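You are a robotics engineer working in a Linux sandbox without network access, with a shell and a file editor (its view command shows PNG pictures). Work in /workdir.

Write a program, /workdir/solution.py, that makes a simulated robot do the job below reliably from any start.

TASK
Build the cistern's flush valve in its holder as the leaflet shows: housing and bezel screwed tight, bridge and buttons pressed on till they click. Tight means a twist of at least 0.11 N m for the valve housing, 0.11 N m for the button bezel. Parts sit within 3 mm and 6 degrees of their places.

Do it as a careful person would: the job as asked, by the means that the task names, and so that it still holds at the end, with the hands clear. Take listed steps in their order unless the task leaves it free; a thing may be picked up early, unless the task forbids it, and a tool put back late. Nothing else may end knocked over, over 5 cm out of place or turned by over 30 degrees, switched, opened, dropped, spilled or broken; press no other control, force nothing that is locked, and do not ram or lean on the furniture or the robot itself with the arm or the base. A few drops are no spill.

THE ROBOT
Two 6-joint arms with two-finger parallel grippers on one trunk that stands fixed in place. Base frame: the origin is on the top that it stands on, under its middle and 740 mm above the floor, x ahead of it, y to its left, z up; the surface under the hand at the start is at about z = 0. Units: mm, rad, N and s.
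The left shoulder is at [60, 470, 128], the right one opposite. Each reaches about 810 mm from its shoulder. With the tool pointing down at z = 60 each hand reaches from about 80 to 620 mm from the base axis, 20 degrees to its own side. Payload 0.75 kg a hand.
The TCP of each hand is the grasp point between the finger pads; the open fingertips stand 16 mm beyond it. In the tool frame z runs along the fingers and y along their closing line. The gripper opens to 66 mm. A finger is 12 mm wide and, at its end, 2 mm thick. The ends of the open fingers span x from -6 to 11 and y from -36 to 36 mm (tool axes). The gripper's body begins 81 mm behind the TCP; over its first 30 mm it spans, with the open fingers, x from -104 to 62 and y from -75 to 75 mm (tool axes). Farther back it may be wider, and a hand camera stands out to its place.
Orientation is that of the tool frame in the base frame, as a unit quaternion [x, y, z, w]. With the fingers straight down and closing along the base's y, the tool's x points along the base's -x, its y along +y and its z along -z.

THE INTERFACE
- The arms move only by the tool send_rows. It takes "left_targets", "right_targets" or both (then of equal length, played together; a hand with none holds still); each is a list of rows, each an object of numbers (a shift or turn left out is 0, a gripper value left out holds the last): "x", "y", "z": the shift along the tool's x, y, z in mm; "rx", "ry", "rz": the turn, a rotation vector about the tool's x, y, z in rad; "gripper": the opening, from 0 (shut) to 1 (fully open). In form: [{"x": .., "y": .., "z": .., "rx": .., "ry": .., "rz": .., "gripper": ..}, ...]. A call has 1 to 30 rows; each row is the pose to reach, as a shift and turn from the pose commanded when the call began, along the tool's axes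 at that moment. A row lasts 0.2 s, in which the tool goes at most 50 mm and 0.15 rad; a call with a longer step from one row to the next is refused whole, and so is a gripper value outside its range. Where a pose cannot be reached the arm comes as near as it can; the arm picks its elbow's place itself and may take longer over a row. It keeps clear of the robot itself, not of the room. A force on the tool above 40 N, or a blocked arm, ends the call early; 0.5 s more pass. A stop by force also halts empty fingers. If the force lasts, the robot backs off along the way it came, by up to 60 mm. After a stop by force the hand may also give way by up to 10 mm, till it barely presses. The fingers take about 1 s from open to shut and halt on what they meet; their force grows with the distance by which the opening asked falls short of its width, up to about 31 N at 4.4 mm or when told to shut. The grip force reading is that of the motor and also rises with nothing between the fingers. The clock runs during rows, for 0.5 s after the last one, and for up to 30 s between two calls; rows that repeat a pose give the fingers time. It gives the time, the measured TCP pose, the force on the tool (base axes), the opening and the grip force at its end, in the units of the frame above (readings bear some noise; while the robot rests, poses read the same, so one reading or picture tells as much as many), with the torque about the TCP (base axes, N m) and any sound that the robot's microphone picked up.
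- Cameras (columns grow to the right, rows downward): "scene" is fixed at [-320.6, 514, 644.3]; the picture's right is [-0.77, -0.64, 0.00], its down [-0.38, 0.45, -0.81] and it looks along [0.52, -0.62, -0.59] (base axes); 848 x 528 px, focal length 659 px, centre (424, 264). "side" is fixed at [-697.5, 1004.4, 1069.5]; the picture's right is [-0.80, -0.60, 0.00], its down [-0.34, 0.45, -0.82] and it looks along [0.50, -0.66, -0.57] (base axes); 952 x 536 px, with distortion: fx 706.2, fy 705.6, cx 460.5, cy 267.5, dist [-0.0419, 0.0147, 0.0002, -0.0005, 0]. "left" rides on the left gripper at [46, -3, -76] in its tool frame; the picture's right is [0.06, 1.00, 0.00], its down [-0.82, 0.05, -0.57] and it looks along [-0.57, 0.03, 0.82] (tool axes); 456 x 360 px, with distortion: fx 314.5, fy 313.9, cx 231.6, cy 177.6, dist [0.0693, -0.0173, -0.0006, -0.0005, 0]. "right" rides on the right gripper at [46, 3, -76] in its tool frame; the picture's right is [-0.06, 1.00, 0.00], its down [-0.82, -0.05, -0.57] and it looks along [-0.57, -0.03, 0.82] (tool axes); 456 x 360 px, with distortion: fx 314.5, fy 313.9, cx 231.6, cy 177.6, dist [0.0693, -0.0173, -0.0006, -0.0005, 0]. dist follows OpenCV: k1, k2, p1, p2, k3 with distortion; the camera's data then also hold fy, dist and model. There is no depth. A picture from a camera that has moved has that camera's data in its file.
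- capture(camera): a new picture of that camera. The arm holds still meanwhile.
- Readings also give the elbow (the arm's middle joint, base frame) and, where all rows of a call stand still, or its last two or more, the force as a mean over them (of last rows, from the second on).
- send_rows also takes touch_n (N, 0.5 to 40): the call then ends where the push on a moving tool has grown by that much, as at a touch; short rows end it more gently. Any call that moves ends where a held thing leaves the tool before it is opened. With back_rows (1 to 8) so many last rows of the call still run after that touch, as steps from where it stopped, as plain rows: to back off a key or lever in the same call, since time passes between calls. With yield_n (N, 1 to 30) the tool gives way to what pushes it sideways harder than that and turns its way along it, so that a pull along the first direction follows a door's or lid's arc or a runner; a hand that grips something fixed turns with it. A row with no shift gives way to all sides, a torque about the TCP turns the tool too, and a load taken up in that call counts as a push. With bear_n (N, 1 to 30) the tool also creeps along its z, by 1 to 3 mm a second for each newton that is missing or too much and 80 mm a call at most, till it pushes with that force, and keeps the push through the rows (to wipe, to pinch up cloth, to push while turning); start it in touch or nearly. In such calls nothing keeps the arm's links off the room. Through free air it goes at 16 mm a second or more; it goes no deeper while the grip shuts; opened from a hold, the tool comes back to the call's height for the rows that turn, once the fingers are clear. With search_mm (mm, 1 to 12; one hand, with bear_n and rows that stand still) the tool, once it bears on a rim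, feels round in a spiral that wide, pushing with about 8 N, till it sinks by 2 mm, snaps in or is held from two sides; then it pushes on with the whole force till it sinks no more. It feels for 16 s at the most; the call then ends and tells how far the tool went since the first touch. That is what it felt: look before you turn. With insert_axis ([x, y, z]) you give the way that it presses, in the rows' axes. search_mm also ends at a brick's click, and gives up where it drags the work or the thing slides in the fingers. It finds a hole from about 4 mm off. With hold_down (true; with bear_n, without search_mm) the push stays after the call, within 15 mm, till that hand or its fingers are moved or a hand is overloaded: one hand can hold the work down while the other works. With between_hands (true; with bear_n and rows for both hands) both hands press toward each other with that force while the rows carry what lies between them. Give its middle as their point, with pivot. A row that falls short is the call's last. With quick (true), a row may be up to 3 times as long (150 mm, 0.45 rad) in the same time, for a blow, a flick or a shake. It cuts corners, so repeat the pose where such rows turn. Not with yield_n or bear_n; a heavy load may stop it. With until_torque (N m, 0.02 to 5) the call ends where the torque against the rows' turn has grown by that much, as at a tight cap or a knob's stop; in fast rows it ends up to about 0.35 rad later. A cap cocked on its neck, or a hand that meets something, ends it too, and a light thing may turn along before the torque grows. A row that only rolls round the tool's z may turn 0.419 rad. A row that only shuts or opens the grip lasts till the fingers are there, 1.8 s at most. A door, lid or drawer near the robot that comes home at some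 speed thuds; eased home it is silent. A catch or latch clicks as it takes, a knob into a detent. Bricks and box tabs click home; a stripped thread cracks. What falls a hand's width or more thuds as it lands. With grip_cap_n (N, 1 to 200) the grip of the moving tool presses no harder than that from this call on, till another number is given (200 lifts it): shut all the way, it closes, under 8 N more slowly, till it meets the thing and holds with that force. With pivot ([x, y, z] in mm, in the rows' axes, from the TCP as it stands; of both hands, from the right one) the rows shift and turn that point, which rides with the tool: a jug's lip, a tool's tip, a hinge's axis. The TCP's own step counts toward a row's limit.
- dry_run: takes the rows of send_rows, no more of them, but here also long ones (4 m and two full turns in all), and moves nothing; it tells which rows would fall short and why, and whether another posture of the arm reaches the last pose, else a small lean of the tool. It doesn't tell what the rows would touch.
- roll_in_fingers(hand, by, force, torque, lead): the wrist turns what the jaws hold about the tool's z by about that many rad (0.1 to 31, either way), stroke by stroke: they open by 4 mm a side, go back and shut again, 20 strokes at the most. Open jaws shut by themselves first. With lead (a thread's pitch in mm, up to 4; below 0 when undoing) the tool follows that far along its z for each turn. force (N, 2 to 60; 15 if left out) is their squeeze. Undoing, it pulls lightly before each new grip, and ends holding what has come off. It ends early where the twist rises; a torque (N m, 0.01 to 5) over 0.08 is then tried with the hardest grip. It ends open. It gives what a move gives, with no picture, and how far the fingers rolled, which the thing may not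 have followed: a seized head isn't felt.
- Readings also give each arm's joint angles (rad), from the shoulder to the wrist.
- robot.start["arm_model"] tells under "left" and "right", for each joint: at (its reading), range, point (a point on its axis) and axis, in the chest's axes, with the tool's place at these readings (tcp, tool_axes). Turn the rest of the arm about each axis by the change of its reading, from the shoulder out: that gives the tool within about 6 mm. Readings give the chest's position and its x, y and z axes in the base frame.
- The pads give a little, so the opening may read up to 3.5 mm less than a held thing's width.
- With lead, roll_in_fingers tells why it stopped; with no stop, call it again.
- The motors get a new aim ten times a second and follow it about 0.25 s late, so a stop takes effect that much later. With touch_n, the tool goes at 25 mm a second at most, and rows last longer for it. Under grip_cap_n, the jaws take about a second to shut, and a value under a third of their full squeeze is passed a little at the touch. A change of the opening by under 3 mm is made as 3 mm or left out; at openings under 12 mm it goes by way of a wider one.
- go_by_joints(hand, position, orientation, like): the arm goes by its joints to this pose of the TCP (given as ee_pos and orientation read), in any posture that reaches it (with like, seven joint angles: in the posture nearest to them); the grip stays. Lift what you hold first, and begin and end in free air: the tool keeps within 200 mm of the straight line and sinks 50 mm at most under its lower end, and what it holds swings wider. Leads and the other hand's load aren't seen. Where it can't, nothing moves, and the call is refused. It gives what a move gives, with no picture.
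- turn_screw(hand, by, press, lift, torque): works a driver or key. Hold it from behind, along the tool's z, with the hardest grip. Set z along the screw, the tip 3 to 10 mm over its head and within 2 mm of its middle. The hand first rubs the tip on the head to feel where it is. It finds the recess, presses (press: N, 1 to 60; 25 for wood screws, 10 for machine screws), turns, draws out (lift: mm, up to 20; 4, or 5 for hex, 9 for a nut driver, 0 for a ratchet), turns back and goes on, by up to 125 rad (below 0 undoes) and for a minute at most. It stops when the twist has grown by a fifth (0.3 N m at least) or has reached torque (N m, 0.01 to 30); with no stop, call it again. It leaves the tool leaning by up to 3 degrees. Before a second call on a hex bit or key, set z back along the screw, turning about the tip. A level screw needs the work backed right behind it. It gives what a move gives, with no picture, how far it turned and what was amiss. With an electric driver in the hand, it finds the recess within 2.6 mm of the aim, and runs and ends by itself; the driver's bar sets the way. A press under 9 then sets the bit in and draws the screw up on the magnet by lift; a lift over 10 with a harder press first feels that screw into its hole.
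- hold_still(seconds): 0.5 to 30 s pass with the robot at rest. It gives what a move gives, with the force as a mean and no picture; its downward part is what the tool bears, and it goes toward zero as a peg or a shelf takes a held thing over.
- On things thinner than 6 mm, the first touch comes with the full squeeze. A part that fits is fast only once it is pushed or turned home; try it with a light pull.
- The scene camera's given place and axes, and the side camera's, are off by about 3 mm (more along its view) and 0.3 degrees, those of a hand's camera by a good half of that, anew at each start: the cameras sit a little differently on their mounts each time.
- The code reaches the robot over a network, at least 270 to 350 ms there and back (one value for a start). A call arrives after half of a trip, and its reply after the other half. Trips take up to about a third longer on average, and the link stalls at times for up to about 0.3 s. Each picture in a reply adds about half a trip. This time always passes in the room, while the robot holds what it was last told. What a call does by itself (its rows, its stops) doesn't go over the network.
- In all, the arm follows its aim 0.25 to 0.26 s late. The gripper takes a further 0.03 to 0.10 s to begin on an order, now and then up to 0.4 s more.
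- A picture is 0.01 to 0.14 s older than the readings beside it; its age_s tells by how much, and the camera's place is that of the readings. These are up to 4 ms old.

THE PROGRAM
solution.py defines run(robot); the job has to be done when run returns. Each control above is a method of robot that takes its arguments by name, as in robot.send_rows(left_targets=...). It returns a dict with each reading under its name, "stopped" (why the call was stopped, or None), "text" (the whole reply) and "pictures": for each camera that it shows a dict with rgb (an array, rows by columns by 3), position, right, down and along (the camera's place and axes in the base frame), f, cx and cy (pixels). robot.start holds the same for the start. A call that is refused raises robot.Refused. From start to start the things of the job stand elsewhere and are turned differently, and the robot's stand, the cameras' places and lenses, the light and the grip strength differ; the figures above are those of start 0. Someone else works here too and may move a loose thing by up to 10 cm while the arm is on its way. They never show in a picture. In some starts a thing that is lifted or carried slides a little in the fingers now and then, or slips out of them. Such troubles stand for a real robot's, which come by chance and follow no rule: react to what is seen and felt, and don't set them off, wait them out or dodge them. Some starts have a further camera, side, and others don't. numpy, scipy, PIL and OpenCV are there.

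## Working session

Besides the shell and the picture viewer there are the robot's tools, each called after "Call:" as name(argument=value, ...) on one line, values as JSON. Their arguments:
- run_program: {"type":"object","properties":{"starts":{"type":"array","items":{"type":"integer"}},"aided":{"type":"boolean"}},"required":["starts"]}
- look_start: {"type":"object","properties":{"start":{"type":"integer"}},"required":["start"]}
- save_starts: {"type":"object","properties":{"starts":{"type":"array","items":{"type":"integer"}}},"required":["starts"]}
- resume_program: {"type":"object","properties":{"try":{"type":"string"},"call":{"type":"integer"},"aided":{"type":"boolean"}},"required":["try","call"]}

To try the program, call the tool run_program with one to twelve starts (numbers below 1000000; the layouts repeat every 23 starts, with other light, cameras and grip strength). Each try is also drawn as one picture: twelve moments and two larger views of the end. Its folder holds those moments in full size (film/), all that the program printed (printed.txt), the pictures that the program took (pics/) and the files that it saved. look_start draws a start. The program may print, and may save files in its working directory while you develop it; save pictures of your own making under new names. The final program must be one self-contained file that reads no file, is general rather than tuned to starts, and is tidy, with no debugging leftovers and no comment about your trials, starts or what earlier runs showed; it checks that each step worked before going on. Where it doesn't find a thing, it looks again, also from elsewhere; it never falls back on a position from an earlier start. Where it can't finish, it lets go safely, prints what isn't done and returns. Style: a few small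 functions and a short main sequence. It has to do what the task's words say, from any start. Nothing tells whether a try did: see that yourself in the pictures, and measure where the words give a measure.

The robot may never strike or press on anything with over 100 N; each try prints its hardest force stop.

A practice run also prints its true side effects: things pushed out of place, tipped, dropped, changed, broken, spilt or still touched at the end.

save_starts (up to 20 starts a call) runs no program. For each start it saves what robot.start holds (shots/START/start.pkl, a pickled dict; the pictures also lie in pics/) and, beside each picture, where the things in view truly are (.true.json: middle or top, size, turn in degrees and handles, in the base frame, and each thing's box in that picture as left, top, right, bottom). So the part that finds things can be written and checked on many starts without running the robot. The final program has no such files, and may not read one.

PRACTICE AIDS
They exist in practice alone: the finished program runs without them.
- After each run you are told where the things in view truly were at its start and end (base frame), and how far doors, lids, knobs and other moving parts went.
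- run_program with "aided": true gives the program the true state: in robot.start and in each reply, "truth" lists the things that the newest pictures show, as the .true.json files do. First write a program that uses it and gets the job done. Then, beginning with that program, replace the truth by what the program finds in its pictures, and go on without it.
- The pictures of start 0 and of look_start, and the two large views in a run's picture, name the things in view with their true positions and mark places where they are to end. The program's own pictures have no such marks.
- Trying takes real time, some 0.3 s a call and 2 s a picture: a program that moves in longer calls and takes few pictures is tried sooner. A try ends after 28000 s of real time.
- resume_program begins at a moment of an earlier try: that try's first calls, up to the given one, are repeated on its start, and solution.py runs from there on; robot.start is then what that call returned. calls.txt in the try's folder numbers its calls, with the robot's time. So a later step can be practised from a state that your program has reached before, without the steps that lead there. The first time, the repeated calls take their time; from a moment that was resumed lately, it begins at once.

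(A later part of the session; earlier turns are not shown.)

Call:
run_program(starts=[357,358,359,360,361,362,363,364,365,366,367,368])

```text
start 357: the program ran to its end; ended at 1296 s after 999 calls; force stops 0; side effects: none; picture: runs/064_start357/film.png
truly, at the start (base frame, mm): rubber seal middle [40.0, 101.0, 9.0], turned -68.0 degrees; valve piston middle [68.0, 187.0, 44.0], turned -112.0 degrees; overflow tube middle [170.0, -192.0, 63.0], turned -90.0 degrees; float middle [158.0, 291.0, 18.0], turned -56.0 degrees; stop collar middle [259.0, 321.0, 7.0], turned -96.0 degrees; push rod middle [170.0, -102.0, 30.0], turned -90.0 degrees; push rod middle [170.0, -142.0, 30.0], turned -90.0 degrees; valve housing middle [-16.0, 307.0, 55.0], turned -83.0 degrees; valve bridge middle [-5.0, -137.0, 17.0], turned -72.0 degrees; button bezel middle [139.0, -301.0, 22.0], turned -57.0 degrees; large flush button middle [33.0, -265.0, 11.0], turned -90.0 degrees; small flush button middle [61.0, -325.0, 11.0], turned -83.0 degrees; leaflet middle [362.0, 42.0, 133.0], turned -83.0 degrees; valve outlet middle [130.0, 44.0, 81.0], turned -90.0 degrees
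truly, at the end (base frame, mm): rubber seal middle [131.0, 51.0, 47.0], turned 36.0 degrees; valve piston middle [131.0, 50.0, 100.0], turned -100.0 degrees; overflow tube middle [128.0, -4.0, 93.0], turned -80.0 degrees; float middle [134.0, 102.0, 96.0], turned -90.0 degrees; stop collar middle [134.0, 102.0, 121.0], turned -85.0 degrees; push rod middle [131.0, 41.0, 174.0], turned -83.0 degrees; push rod middle [132.0, 61.0, 174.0], turned -83.0 degrees; valve housing middle [131.0, 50.0, 93.0], turned -42.0 degrees; valve bridge middle [131.0, 46.0, 157.0], turned -94.0 degrees; button bezel middle [131.0, 50.0, 184.0], turned -25.0 degrees; large flush button middle [130.0, 41.0, 207.0], turned -93.0 degrees; small flush button middle [132.0, 63.0, 207.0], turned -94.0 degrees; valve outlet middle [131.0, 45.0, 81.0], turned -93.0 degrees; leaflet middle [362.0, 42.0, 133.0], turned -83.0 degrees
The flush valve is built.

start 358: the program ran to its end; ended at 1320 s after 945 calls; force stops 0; side effects: none; picture: runs/064_start358/film.png
truly, at the start (base frame, mm): rubber seal middle [175.0, 146.0, 9.0], turned -79.0 degrees; valve piston middle [100.0, 181.0, 44.0], turned -91.0 degrees; overflow tube middle [170.0, -242.0, 63.0], turned -90.0 degrees; float middle [305.0, 212.0, 18.0], turned -73.0 degrees; stop collar middle [272.0, 328.0, 7.0], turned -88.0 degrees; push rod middle [170.0, -152.0, 30.0], turned -90.0 degrees; push rod middle [170.0, -192.0, 30.0], turned -90.0 degrees; valve housing middle [40.0, 315.0, 55.0], turned -80.0 degrees; valve bridge middle [-6.0, -159.0, 17.0], turned -85.0 degrees; button bezel middle [216.0, -362.0, 22.0], turned -118.0 degrees; large flush button middle [86.0, -173.0, 11.0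], turned -90.0 degrees; small flush button middle [100.0, -339.0, 11.0], turned -75.0 degrees; leaflet middle [386.0, -121.0, 133.0], turned -95.0 degrees; valve outlet middle [130.0, -6.0, 81.0], turned -90.0 degrees
truly, at the end (base frame, mm): rubber seal middle [131.0, 0.0, 47.0], turned -86.0 degrees; valve piston middle [131.0, 0.0, 100.0], turned -79.0 degrees; overflow tube middle [128.0, -53.0, 93.0], turned -63.0 degrees; float middle [135.0, 52.0, 96.0], turned -157.0 degrees; stop collar middle [134.0, 51.0, 121.0], turned -91.0 degrees; push rod middle [131.0, -10.0, 174.0], turned -60.0 degrees; push rod middle [132.0, 11.0, 174.0], turned -100.0 degrees; valve housing middle [131.0, 0.0, 93.0], turned -48.0 degrees; valve bridge middle [131.0, -5.0, 157.0], turned -94.0 degrees; button bezel middle [131.0, 0.0, 184.0], turned -87.0 degrees; large flush button middle [131.0, -9.0, 207.0], turned -94.0 degrees; small flush button middle [132.0, 12.0, 207.0], turned -93.0 degrees; leaflet middle [386.0, -121.0, 133.0], turned -95.0 degrees; valve outlet middle [131.0, -5.0, 81.0], turned -94.0 degrees
The flush valve is built.

start 359: the program ran to its end; ended at 1139 s after 714 calls; force stops 0; side effects: none; picture: runs/064_start359/film.png
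truly, at the start (base frame, mm): rubber seal middle [143.0, 100.0, 9.0], turned -66.0 degrees; valve piston middle [-13.0, 90.0, 44.0], turned -65.0 degrees; overflow tube middle [170.0, -292.0, 63.0], turned -90.0 degrees; float middle [227.0, 128.0, 18.0], turned -101.0 degrees; stop collar middle [242.0, 269.0, 7.0], turned -81.0 degrees; push rod middle [170.0, -202.0, 30.0], turned -90.0 degrees; push rod middle [170.0, -242.0, 30.0], turned -90.0 degrees; valve housing middle [75.0, 198.0, 55.0], turned -119.0 degrees; valve bridge middle [28.0, -175.0, 17.0], turned -97.0 degrees; button bezel middle [229.0, -371.0, 22.0], turned -66.0 degrees; large flush button middle [-15.0, -286.0, 11.0], turned -106.0 degrees; small flush button middle [78.0, -309.0, 11.0], turned -91.0 degrees
truly, at the end (base frame, mm): rubber seal middle [131.0, -50.0, 47.0], turned -77.0 degrees; valve piston middle [131.0, -51.0, 100.0], turned 78.0 degrees; overflow tube middle [128.0, -105.0, 93.0], turned -64.0 degrees; float middle [134.0, 1.0, 96.0], turned -118.0 degrees; stop collar middle [134.0, 1.0, 121.0], turned -118.0 degrees; push rod middle [130.0, -60.0, 174.0], turned -83.0 degrees; push rod middle [132.0, -40.0, 174.0], turned -81.0 degrees; valve housing middle [131.0, -50.0, 93.0], turned -104.0 degrees; valve bridge middle [131.0, -55.0, 157.0], turned -94.0 degrees; button bezel middle [131.0, -50.0, 184.0], turned -4.0 degrees; large flush button middle [131.0, -60.0, 207.0], turned -93.0 degrees; small flush button middle [132.0, -38.0, 207.0], turned -94.0 degrees; valve outlet middle [131.0, -56.0, 81.0], turned -94.0 degrees
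The flush valve is built.

start 360: the program ran to its end; ended at 1255 s after 929 calls; force stops 0; side effects: none; picture: runs/064_start360/film.png
truly, at the start (base frame, mm): rubber seal middle [73.0, 148.0, 9.0], turned -102.0 degrees; valve piston middle [-29.0, 114.0, 44.0], turned -79.0 degrees; overflow tube middle [170.0, -242.0, 63.0], turned -90.0 degrees; float middle [233.0, 233.0, 18.0], turned -58.0 degrees; stop collar middle [119.0, 227.0, 7.0], turned -71.0 degrees; push rod middle [170.0, -152.0, 30.0], turned -90.0 degrees; push rod middle [170.0, -192.0, 30.0], turned -90.0 degrees; valve housing middle [-15.0, 222.0, 55.0], turned -93.0 degrees; valve bridge middle [-16.0, -137.0, 17.0], turned -82.0 degrees; button bezel middle [249.0, -301.0, 22.0], turned -90.0 degrees; large flush button middle [58.0, -284.0, 11.0], turned -64.0 degrees; small flush button middle [17.0, -351.0, 11.0], turned -106.0 degrees; leaflet middle [435.0, -104.0, 133.0], turned -82.0 degrees; valve outlet middle [130.0, -6.0, 81.0], turned -90.0 degrees
truly, at the end (base frame, mm): rubber seal middle [131.0, -1.0, 47.0], turned -77.0 degrees; valve piston middle [131.0, -1.0, 100.0], turned -112.0 degrees; overflow tube middle [128.0, -54.0, 93.0], turned -52.0 degrees; float middle [134.0, 51.0, 96.0], turned -116.0 degrees; stop collar middle [133.0, 51.0, 121.0], turned -88.0 degrees; push rod middle [130.0, -11.0, 174.0], turned -82.0 degrees; push rod middle [131.0, 9.0, 174.0], turned -82.0 degrees; valve housing middle [131.0, -1.0, 93.0], turned -61.0 degrees; valve bridge middle [130.0, -5.0, 157.0], turned -94.0 degrees; button bezel middle [131.0, -1.0, 184.0], turned -10.0 degrees; large flush button middle [130.0, -10.0,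 207.0], turned -94.0 degrees; small flush button middle [131.0, 11.0, 207.0], turned -92.0 degrees; leaflet middle [435.0, -104.0, 133.0], turned -82.0 degrees; valve outlet middle [130.0, -6.0, 81.0], turned -93.0 degrees
Fitting the small button: the right arm was stopped: stopped in row 24 (right hand): the arm was blocked (arm near the robot's body); the commanded pose is now the measured one.
Fitting the small button: the small button does not sit in its place.
The flush valve is built.

start 361: the program ran to its end; ended at 1157 s after 753 calls; force stops 0; side effects: none; picture: runs/064_start361/film.png
truly, at the start (base frame, mm): rubber seal middle [121.0, 172.0, 9.0], turned -98.0 degrees; valve piston middle [-22.0, 130.0, 44.0], turned -64.0 degrees; overflow tube middle [170.0, -242.0, 63.0], turned -90.0 degrees; float middle [201.0, 210.0, 18.0], turned -114.0 degrees; stop collar middle [35.0, 210.0, 7.0], turned -92.0 degrees; push rod middle [170.0, -152.0, 30.0], turned -90.0 degrees; push rod middle [170.0, -192.0, 30.0], turned -90.0 degrees; valve housing middle [52.0, 274.0, 55.0], turned -113.0 degrees; valve bridge middle [-16.0, -178.0, 17.0], turned -76.0 degrees; button bezel middle [186.0, -363.0, 22.0], turned -52.0 degrees; large flush button middle [85.0, -249.0, 11.0], turned -76.0 degrees; small flush button middle [20.0, -318.0, 11.0], turned -108.0 degrees; leaflet middle [390.0, 71.0, 133.0], turned -99.0 degrees; valve outlet middle [130.0, -6.0, 81.0], turned -90.0 degrees
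truly, at the end (base frame, mm): rubber seal middle [131.0, 0.0, 47.0], turned -100.0 degrees; valve piston middle [131.0, -1.0, 100.0], turned -83.0 degrees; overflow tube middle [128.0, -54.0, 93.0], turned -64.0 degrees; float middle [135.0, 51.0, 96.0], turned -149.0 degrees; stop collar middle [134.0, 51.0, 121.0], turned -97.0 degrees; push rod middle [132.0, 9.0, 174.0], turned -106.0 degrees; push rod middle [130.0, -10.0, 174.0], turned -60.0 degrees; valve housing middle [131.0, -1.0, 93.0], turned -99.0 degrees; valve bridge middle [131.0, -5.0, 157.0], turned -94.0 degrees; button bezel middle [131.0, -1.0, 184.0], turned -5.0 degrees; large flush button middle [130.0, -10.0, 207.0], turned -94.0 degrees; small flush button middle [132.0, 12.0, 207.0], turned -94.0 degrees; leaflet middle [390.0, 71.0, 133.0], turned -99.0 degrees; valve outlet middle [131.0, -6.0, 81.0], turned -94.0 degrees
The flush valve is built.

start 362: the program ran to its end; ended at 1291 s after 954 calls; force stops 0; side effects: none; picture: runs/064_start362/film.png
truly, at the start (base frame, mm): rubber seal middle [142.0, 172.0, 9.0], turned -80.0 degrees; valve piston middle [64.0, 118.0, 44.0], turned -67.0 degrees; overflow tube middle [170.0, -242.0, 63.0], turned -90.0 degrees; float middle [52.0, 276.0, 18.0], turned -55.0 degrees; stop collar middle [180.0, 297.0, 7.0], turned -62.0 degrees; push rod middle [170.0, -152.0, 30.0], turned -90.0 degrees; push rod middle [170.0, -192.0, 30.0], turned -90.0 degrees; valve housing middle [-27.0, 268.0, 55.0], turned -62.0 degrees; valve bridge middle [-15.0, -172.0, 17.0], turned -74.0 degrees; button bezel middle [237.0, -367.0, 22.0], turned -89.0 degrees; large flush button middle [-41.0, -275.0, 11.0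], turned -80.0 degrees; small flush button middle [82.0, -333.0, 11.0], turned -117.0 degrees; leaflet middle [444.0, 90.0, 133.0], turned -89.0 degrees; valve outlet middle [130.0, -6.0, 81.0], turned -90.0 degrees
truly, at the end (base frame, mm): rubber seal middle [131.0, 0.0, 47.0], turned -72.0 degrees; valve piston middle [131.0, 0.0, 100.0], turned -71.0 degrees; overflow tube middle [127.0, -54.0, 93.0], turned -66.0 degrees; float middle [134.0, 51.0, 96.0], turned -59.0 degrees; stop collar middle [134.0, 52.0, 121.0], turned -79.0 degrees; push rod middle [132.0, 10.0, 174.0], turned -82.0 degrees; push rod middle [130.0, -10.0, 174.0], turned -82.0 degrees; valve housing middle [131.0, 0.0, 93.0], turned -21.0 degrees; valve bridge middle [131.0, -5.0, 157.0], turned -94.0 degrees; button bezel middle [131.0, 0.0, 184.0], turned -17.0 degrees; large flush button middle [131.0, -10.0, 207.0], turned -94.0 degrees; small flush button middle [132.0, 12.0, 207.0], turned -93.0 degrees; leaflet middle [444.0, 90.0, 133.0], turned -89.0 degrees; valve outlet middle [131.0, -6.0, 81.0], turned -94.0 degrees
The flush valve is built.

start 363: the program ran to its end; ended at 1210 s after 938 calls; force stops 0; side effects: none; picture: runs/064_start363/film.png
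truly, at the start (base frame, mm): rubber seal middle [118.0, 160.0, 9.0], turned -54.0 degrees; valve piston middle [20.0, 117.0, 44.0], turned -88.0 degrees; overflow tube middle [170.0, -242.0, 63.0], turned -90.0 degrees; float middle [200.0, 179.0, 18.0], turned -103.0 degrees; stop collar middle [154.0, 269.0, 7.0], turned -51.0 degrees; push rod middle [170.0, -152.0, 30.0], turned -90.0 degrees; push rod middle [170.0, -192.0, 30.0], turned -90.0 degrees; valve housing middle [61.0, 276.0, 55.0], turned -105.0 degrees; valve bridge middle [50.0, -159.0, 17.0], turned -70.0 degrees; button bezel middle [285.0, -323.0, 22.0], turned -120.0 degrees; large flush button middle [73.0, -304.0, 11.0], turned -103.0 degrees; small flush button middle [154.0, -332.0, 11.0], turned -80.0 degrees; leaflet middle [390.0, 17.0, 133.0], turned -78.0 degrees; valve outlet middle [130.0, -5.0, 81.0], turned -90.0 degrees
truly, at the end (base frame, mm): rubber seal middle [131.0, 0.0, 47.0], turned 4.0 degrees; valve piston middle [131.0, -1.0, 100.0], turned -106.0 degrees; overflow tube middle [128.0, -54.0, 93.0], turned -63.0 degrees; float middle [134.0, 51.0, 96.0], turned -116.0 degrees; stop collar middle [134.0, 51.0, 121.0], turned -70.0 degrees; push rod middle [131.0, -11.0, 174.0], turned -59.0 degrees; push rod middle [132.0, 10.0, 174.0], turned -96.0 degrees; valve housing middle [131.0, -1.0, 93.0], turned -104.0 degrees; valve bridge middle [131.0, -5.0, 157.0], turned -93.0 degrees; button bezel middle [131.0, -1.0, 184.0], turned -69.0 degrees; large flush button middle [130.0, -10.0, 207.0], turned -94.0 degrees; small flush button middle [132.0, 11.0, 207.0], turned -94.0 degrees; valve outlet middle [131.0, -6.0, 81.0], turned -94.0 degrees; leaflet middle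 [390.0, 17.0, 133.0], turned -78.0 degrees
Fitting the housing: the housing is not where it was.
The flush valve is built.

start 364: the program ran to its end; ended at 1390 s after 959 calls; force stops 0; side effects: none; picture: runs/064_start364/film.png
truly, at the start (base frame, mm): rubber seal middle [128.0, 124.0, 9.0], turned -77.0 degrees; valve piston middle [-25.0, 141.0, 44.0], turned -66.0 degrees; overflow tube middle [170.0, -242.0, 63.0], turned -90.0 degrees; float middle [165.0, 186.0, 18.0], turned -95.0 degrees; stop collar middle [81.0, 349.0, 7.0], turned -103.0 degrees; push rod middle [170.0, -152.0, 30.0], turned -90.0 degrees; push rod middle [170.0, -192.0, 30.0], turned -90.0 degrees; valve housing middle [57.0, 254.0, 55.0], turned -102.0 degrees; valve bridge middle [-5.0, -132.0, 17.0], turned -66.0 degrees; button bezel middle [151.0, -353.0, 22.0], turned -57.0 degrees; large flush button middle [57.0, -271.0, 11.0], turned -99.0 degrees; small flush button middle [4.0, -337.0, 11.0], turned -124.0 degrees; leaflet middle [388.0, 99.0, 133.0], turned -104.0 degrees; valve outlet middle [130.0, -5.0, 81.0], turned -90.0 degrees
truly, at the end (base frame, mm): rubber seal middle [131.0, 0.0, 47.0], turned -147.0 degrees; valve piston middle [130.0, -1.0, 100.0], turned -59.0 degrees; overflow tube middle [128.0, -55.0, 93.0], turned -64.0 degrees; float middle [134.0, 51.0, 96.0], turned -114.0 degrees; stop collar middle [134.0, 51.0, 121.0], turned -119.0 degrees; push rod middle [131.0, 9.0, 174.0], turned -83.0 degrees; push rod middle [130.0, -11.0, 174.0], turned -58.0 degrees; valve housing middle [131.0, -1.0, 93.0], turned -86.0 degrees; valve bridge middle [130.0, -5.0, 157.0], turned -94.0 degrees; button bezel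 middle [131.0, -1.0, 184.0], turned -23.0 degrees; large flush button middle [130.0, -10.0, 207.0], turned -93.0 degrees; small flush button middle [131.0, 12.0, 207.0], turned -91.0 degrees; leaflet middle [388.0, 99.0, 133.0], turned -104.0 degrees; valve outlet middle [130.0, -6.0, 81.0], turned -93.0 degrees
Fitting the seal: the seal is not where it was.
Fitting the small button: the small button does not sit in its place.
The flush valve is built.

start 365: the program ran to its end; ended at 1187 s after 747 calls; force stops 0; side effects: none; picture: runs/064_start365/film.png
truly, at the start (base frame, mm): rubber seal middle [171.0, 60.0, 9.0], turned -115.0 degrees; valve piston middle [52.0, 96.0, 44.0], turned -101.0 degrees; overflow tube middle [170.0, -292.0, 63.0], turned -90.0 degrees; float middle [123.0, 157.0, 18.0], turned -104.0 degrees; stop collar middle [110.0, 318.0, 7.0], turned -98.0 degrees; push rod middle [170.0, -202.0, 30.0], turned -90.0 degrees; push rod middle [170.0, -242.0, 30.0], turned -90.0 degrees; valve housing middle [23.0, 262.0, 55.0], turned -111.0 degrees; valve bridge middle [9.0, -145.0, 17.0], turned -69.0 degrees; button bezel middle [227.0, -412.0, 22.0], turned -101.0 degrees; large flush button middle [89.0, -266.0, 11.0], turned -99.0 degrees; small flush button middle [83.0, -315.0, 11.0], turned -121.0 degrees
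truly, at the end (base frame, mm): rubber seal middle [131.0, -50.0, 47.0], turned -87.0 degrees; valve piston middle [130.0, -51.0, 100.0], turned -89.0 degrees; overflow tube middle [127.0, -104.0, 93.0], turned -62.0 degrees; float middle [134.0, 1.0, 96.0], turned -118.0 degrees; stop collar middle [133.0, 1.0, 121.0], turned -100.0 degrees; push rod middle [130.0, -61.0, 174.0], turned -60.0 degrees; push rod middle [131.0, -41.0, 174.0], turned -80.0 degrees; valve housing middle [131.0, -51.0, 93.0], turned -89.0 degrees; valve bridge middle [130.0, -55.0, 157.0], turned -94.0 degrees; button bezel middle [131.0, -51.0, 184.0], turned -36.0 degrees; large flush button middle [130.0, -60.0, 207.0], turned -93.0 degrees; small flush button middle [131.0, -39.0, 207.0], turned -93.0 degrees; valve outlet middle [130.0, -56.0, 81.0], turned -93.0 degrees
Fitting the housing: the housing is not where it was.
The flush valve is built.

start 366: the program ran to its end; ended at 1439 s after 1299 calls; force stops 0; side effects: none; picture: runs/064_start366/film.png
truly, at the start (base frame, mm): rubber seal middle [88.0, 199.0, 9.0], turned -113.0 degrees; valve piston middle [-26.0, 121.0, 44.0], turned -102.0 degrees; overflow tube middle [170.0, -192.0, 63.0], turned -90.0 degrees; float middle [156.0, 187.0, 18.0], turned -87.0 degrees; stop collar middle [26.0, 333.0, 7.0], turned -112.0 degrees; push rod middle [170.0, -102.0, 30.0], turned -90.0 degrees; push rod middle [170.0, -142.0, 30.0], turned -90.0 degrees; valve housing middle [88.0, 317.0, 55.0], turned -97.0 degrees; valve bridge middle [69.0, -133.0, 17.0], turned -94.0 degrees; button bezel middle [139.0, -295.0, 22.0], turned -97.0 degrees; large flush button middle [-35.0, -176.0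, 11.0], turned -51.0 degrees; small flush button middle [-30.0, -339.0, 11.0], turned -117.0 degrees; leaflet middle [374.0, -22.0, 133.0], turned -80.0 degrees; valve outlet middle [130.0, 44.0, 81.0], turned -90.0 degrees
truly, at the end (base frame, mm): rubber seal middle [131.0, 51.0, 47.0], turned -86.0 degrees; valve piston middle [131.0, 50.0, 100.0], turned -44.0 degrees; overflow tube middle [128.0, -3.0, 93.0], turned -63.0 degrees; float middle [134.0, 102.0, 96.0], turned -117.0 degrees; stop collar middle [134.0, 102.0, 121.0], turned -101.0 degrees; push rod middle [131.0, 41.0, 174.0], turned -104.0 degrees; push rod middle [132.0, 60.0, 174.0], turned -81.0 degrees; valve housing middle [131.0, 50.0, 93.0], turned -109.0 degrees; valve bridge middle [131.0, 46.0, 157.0], turned -93.0 degrees; button bezel middle [131.0, 50.0, 184.0], turned -80.0 degrees; large flush button middle [130.0, 41.0, 207.0], turned -93.0 degrees; small flush button middle [132.0, 62.0, 207.0], turned -91.0 degrees; valve outlet middle [131.0, 45.0, 81.0], turned -93.0 degrees; leaflet middle [374.0, -22.0, 133.0], turned -80.0 degrees
The flush valve is built.

start 367: the program ran to its end; ended at 1117 s after 721 calls; force stops 0; side effects: none; picture: runs/064_start367/film.png
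truly, at the start (base frame, mm): rubber seal middle [113.0, 165.0, 9.0], turned -119.0 degrees; valve piston middle [-8.0, 166.0, 44.0], turned -113.0 degrees; overflow tube middle [170.0, -242.0, 63.0], turned -90.0 degrees; float middle [184.0, 149.0, 18.0], turned -70.0 degrees; stop collar middle [152.0, 354.0, 7.0], turned -99.0 degrees; push rod middle [170.0, -152.0, 30.0], turned -90.0 degrees; push rod middle [170.0, -192.0, 30.0], turned -90.0 degrees; valve housing middle [66.0, 326.0, 55.0], turned -126.0 degrees; valve bridge middle [47.0, -191.0, 17.0], turned -83.0 degrees; button bezel middle [238.0, -303.0, 22.0], turned -94.0 degrees; large flush button middle [54.0, -309.0, 11.0], turned -75.0 degrees; small flush button middle [-40.0, -309.0, 11.0], turned -135.0 degrees; leaflet middle [349.0, 138.0, 133.0], turned -81.0 degrees; valve outlet middle [130.0, -6.0, 81.0], turned -90.0 degrees
truly, at the end (base frame, mm): rubber seal middle [131.0, -1.0, 47.0], turned -83.0 degrees; valve piston middle [131.0, -1.0, 100.0], turned -101.0 degrees; overflow tube middle [128.0, -55.0, 93.0], turned -64.0 degrees; float middle [134.0, 50.0, 96.0], turned -87.0 degrees; stop collar middle [134.0, 51.0, 121.0], turned -131.0 degrees; push rod middle [131.0, 9.0, 174.0], turned -83.0 degrees; push rod middle [130.0, -11.0, 174.0], turned -83.0 degrees; valve housing middle [131.0, -1.0, 93.0], turned -123.0 degrees; valve bridge middle [130.0, -6.0, 157.0], turned -94.0 degrees; button bezel middle [131.0, -1.0, 184.0], turned -60.0 degrees; large flush button middle [130.0, -10.0, 207.0], turned -91.0 degrees; small flush button middle [132.0, 11.0, 207.0], turned -92.0 degrees; leaflet middle [349.0, 138.0, 133.0], turned -81.0 degrees; valve outlet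 middle [130.0, -6.0, 81.0], turned -93.0 degrees
The flush valve is built.

start 368: the program ran to its end; ended at 1311 s after 1090 calls; force stops 0; side effects: none; picture: runs/064_start368/film.png
truly, at the start (base frame, mm): rubber seal middle [89.0, 183.0, 9.0], turned -86.0 degrees; valve piston middle [-16.0, 140.0, 44.0], turned -103.0 degrees; overflow tube middle [170.0, -242.0, 63.0], turned -90.0 degrees; float middle [198.0, 109.0, 18.0], turned -89.0 degrees; stop collar middle [167.0, 282.0, 7.0], turned -62.0 degrees; push rod middle [170.0, -152.0, 30.0], turned -90.0 degrees; push rod middle [170.0, -192.0, 30.0], turned -90.0 degrees; valve housing middle [76.0, 263.0, 55.0], turned -92.0 degrees; valve bridge middle [71.0, -193.0, 17.0], turned -82.0 degrees; button bezel middle [244.0, -350.0, 22.0], turned -86.0 degrees; large flush button middle [-42.0, -236.0, 11.0], turned -56.0 degrees; small flush button middle [163.0, -386.0, 11.0], turned -129.0 degrees; leaflet middle [451.0, 127.0, 133.0], turned -74.0 degrees; valve outlet middle [130.0, -5.0, 81.0], turned -90.0 degrees
truly, at the end (base frame, mm): rubber seal middle [130.0, -1.0, 47.0], turned -31.0 degrees; valve piston middle [130.0, -1.0, 100.0], turned -61.0 degrees; overflow tube middle [127.0, -54.0, 93.0], turned -63.0 degrees; float middle [133.0, 50.0, 96.0], turned -107.0 degrees; stop collar middle [134.0, 50.0, 121.0], turned -80.0 degrees; push rod middle [130.0, -11.0, 174.0], turned -80.0 degrees; push rod middle [131.0, 9.0, 174.0], turned -81.0 degrees; valve housing middle [130.0, -1.0, 93.0], turned -90.0 degrees; valve bridge middle [130.0, -6.0, 157.0], turned -94.0 degrees; button bezel middle [130.0, -1.0, 184.0], turned -12.0 degrees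; large flush button middle [130.0, -10.0, 207.0], turned -93.0 degrees; small flush button middle [131.0, 11.0, 207.0], turned -95.0 degrees; leaflet middle [451.0, 127.0, 133.0], turned -74.0 degrees; valve outlet middle [130.0, -7.0, 81.0], turned -93.0 degrees
Fitting the bridge: the bridge is not where it was.
The flush valve is built.
```

```bash
cd /workdir && cmp solution.py dev/final_063.py && cmp solution.py runs/064_start368/solution.py && echo "delivered file = tested file"; grep -nE "open\(|pickle|imread|imwrite|np\.load|np\.save|truth|sys\.path" solution.py; python3 -c "
import cv2,glob,re,numpy as np
def pics(d,c): return sorted(glob.glob(f'runs/{d}/pics/*_{c}.png'),key=lambda f:int(re.findall(r'(\d+)_'+c,f)[0]))
num=lambda f:int(f.split('/')[-1].split('_')[0])
L=[f for f in pics('063_start345','left') if 495<num(f)<560]
R=[f for f in pics('063_start345','right') if any(abs(num(f)-num(l))==1 for l in L)]
print([num(f) for f in L],[num(f) for f in R])
fs=R[-4:-1]+[L[-3]]+[pics('064_start360','right')[-1],pics('064_start364','right')[-1]]
im=[cv2.imread(f) for f in fs]
for i,f in zip(im,fs): cv2.putText(i,f.split('/')[1][4:]+' '+f.split('/')[-1],(5,20),0,.6,(0,255,255),2)
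cv2.imwrite('dev/m.png',np.vstack([np.hstack(im[i:i+3]) for i in (0,3)]))
"
```

```text
delivered file = tested file
[498, 514, 517, 529, 549, 553] [499, 513, 516, 530, 548, 552]
```

View /workdir/dev/m.png

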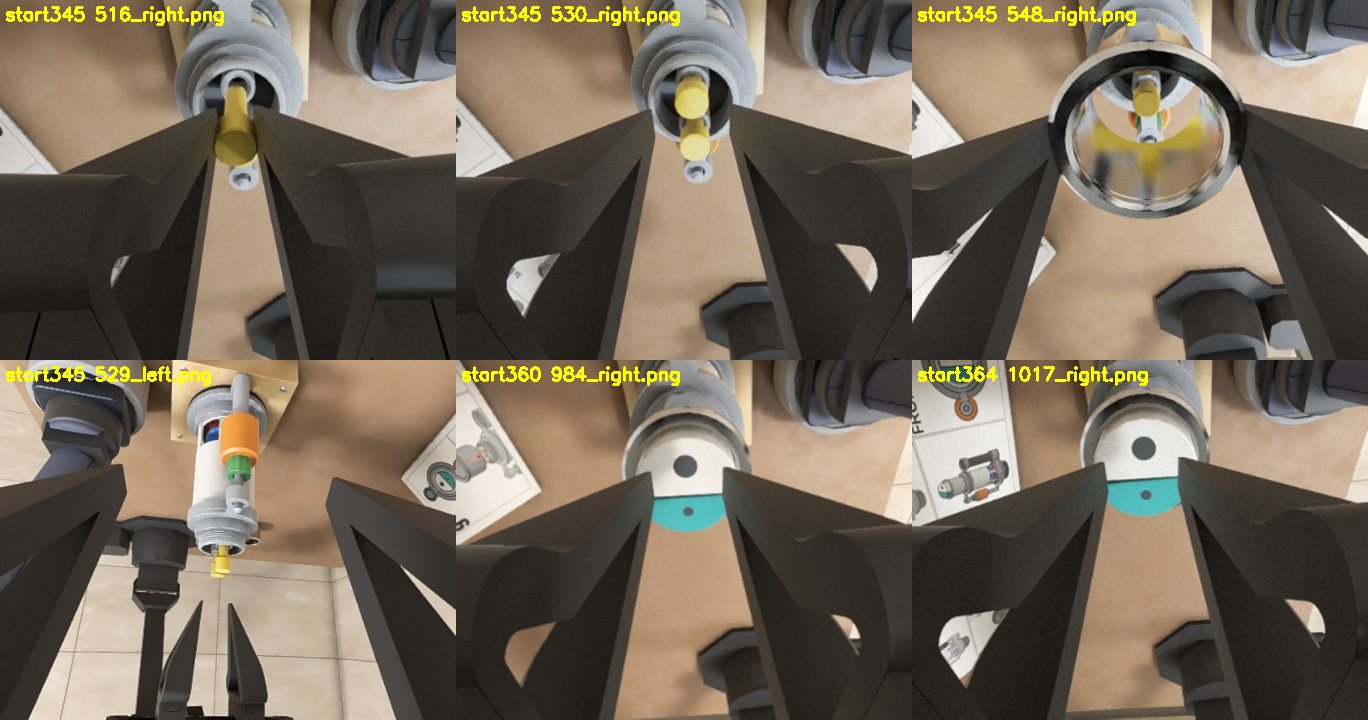

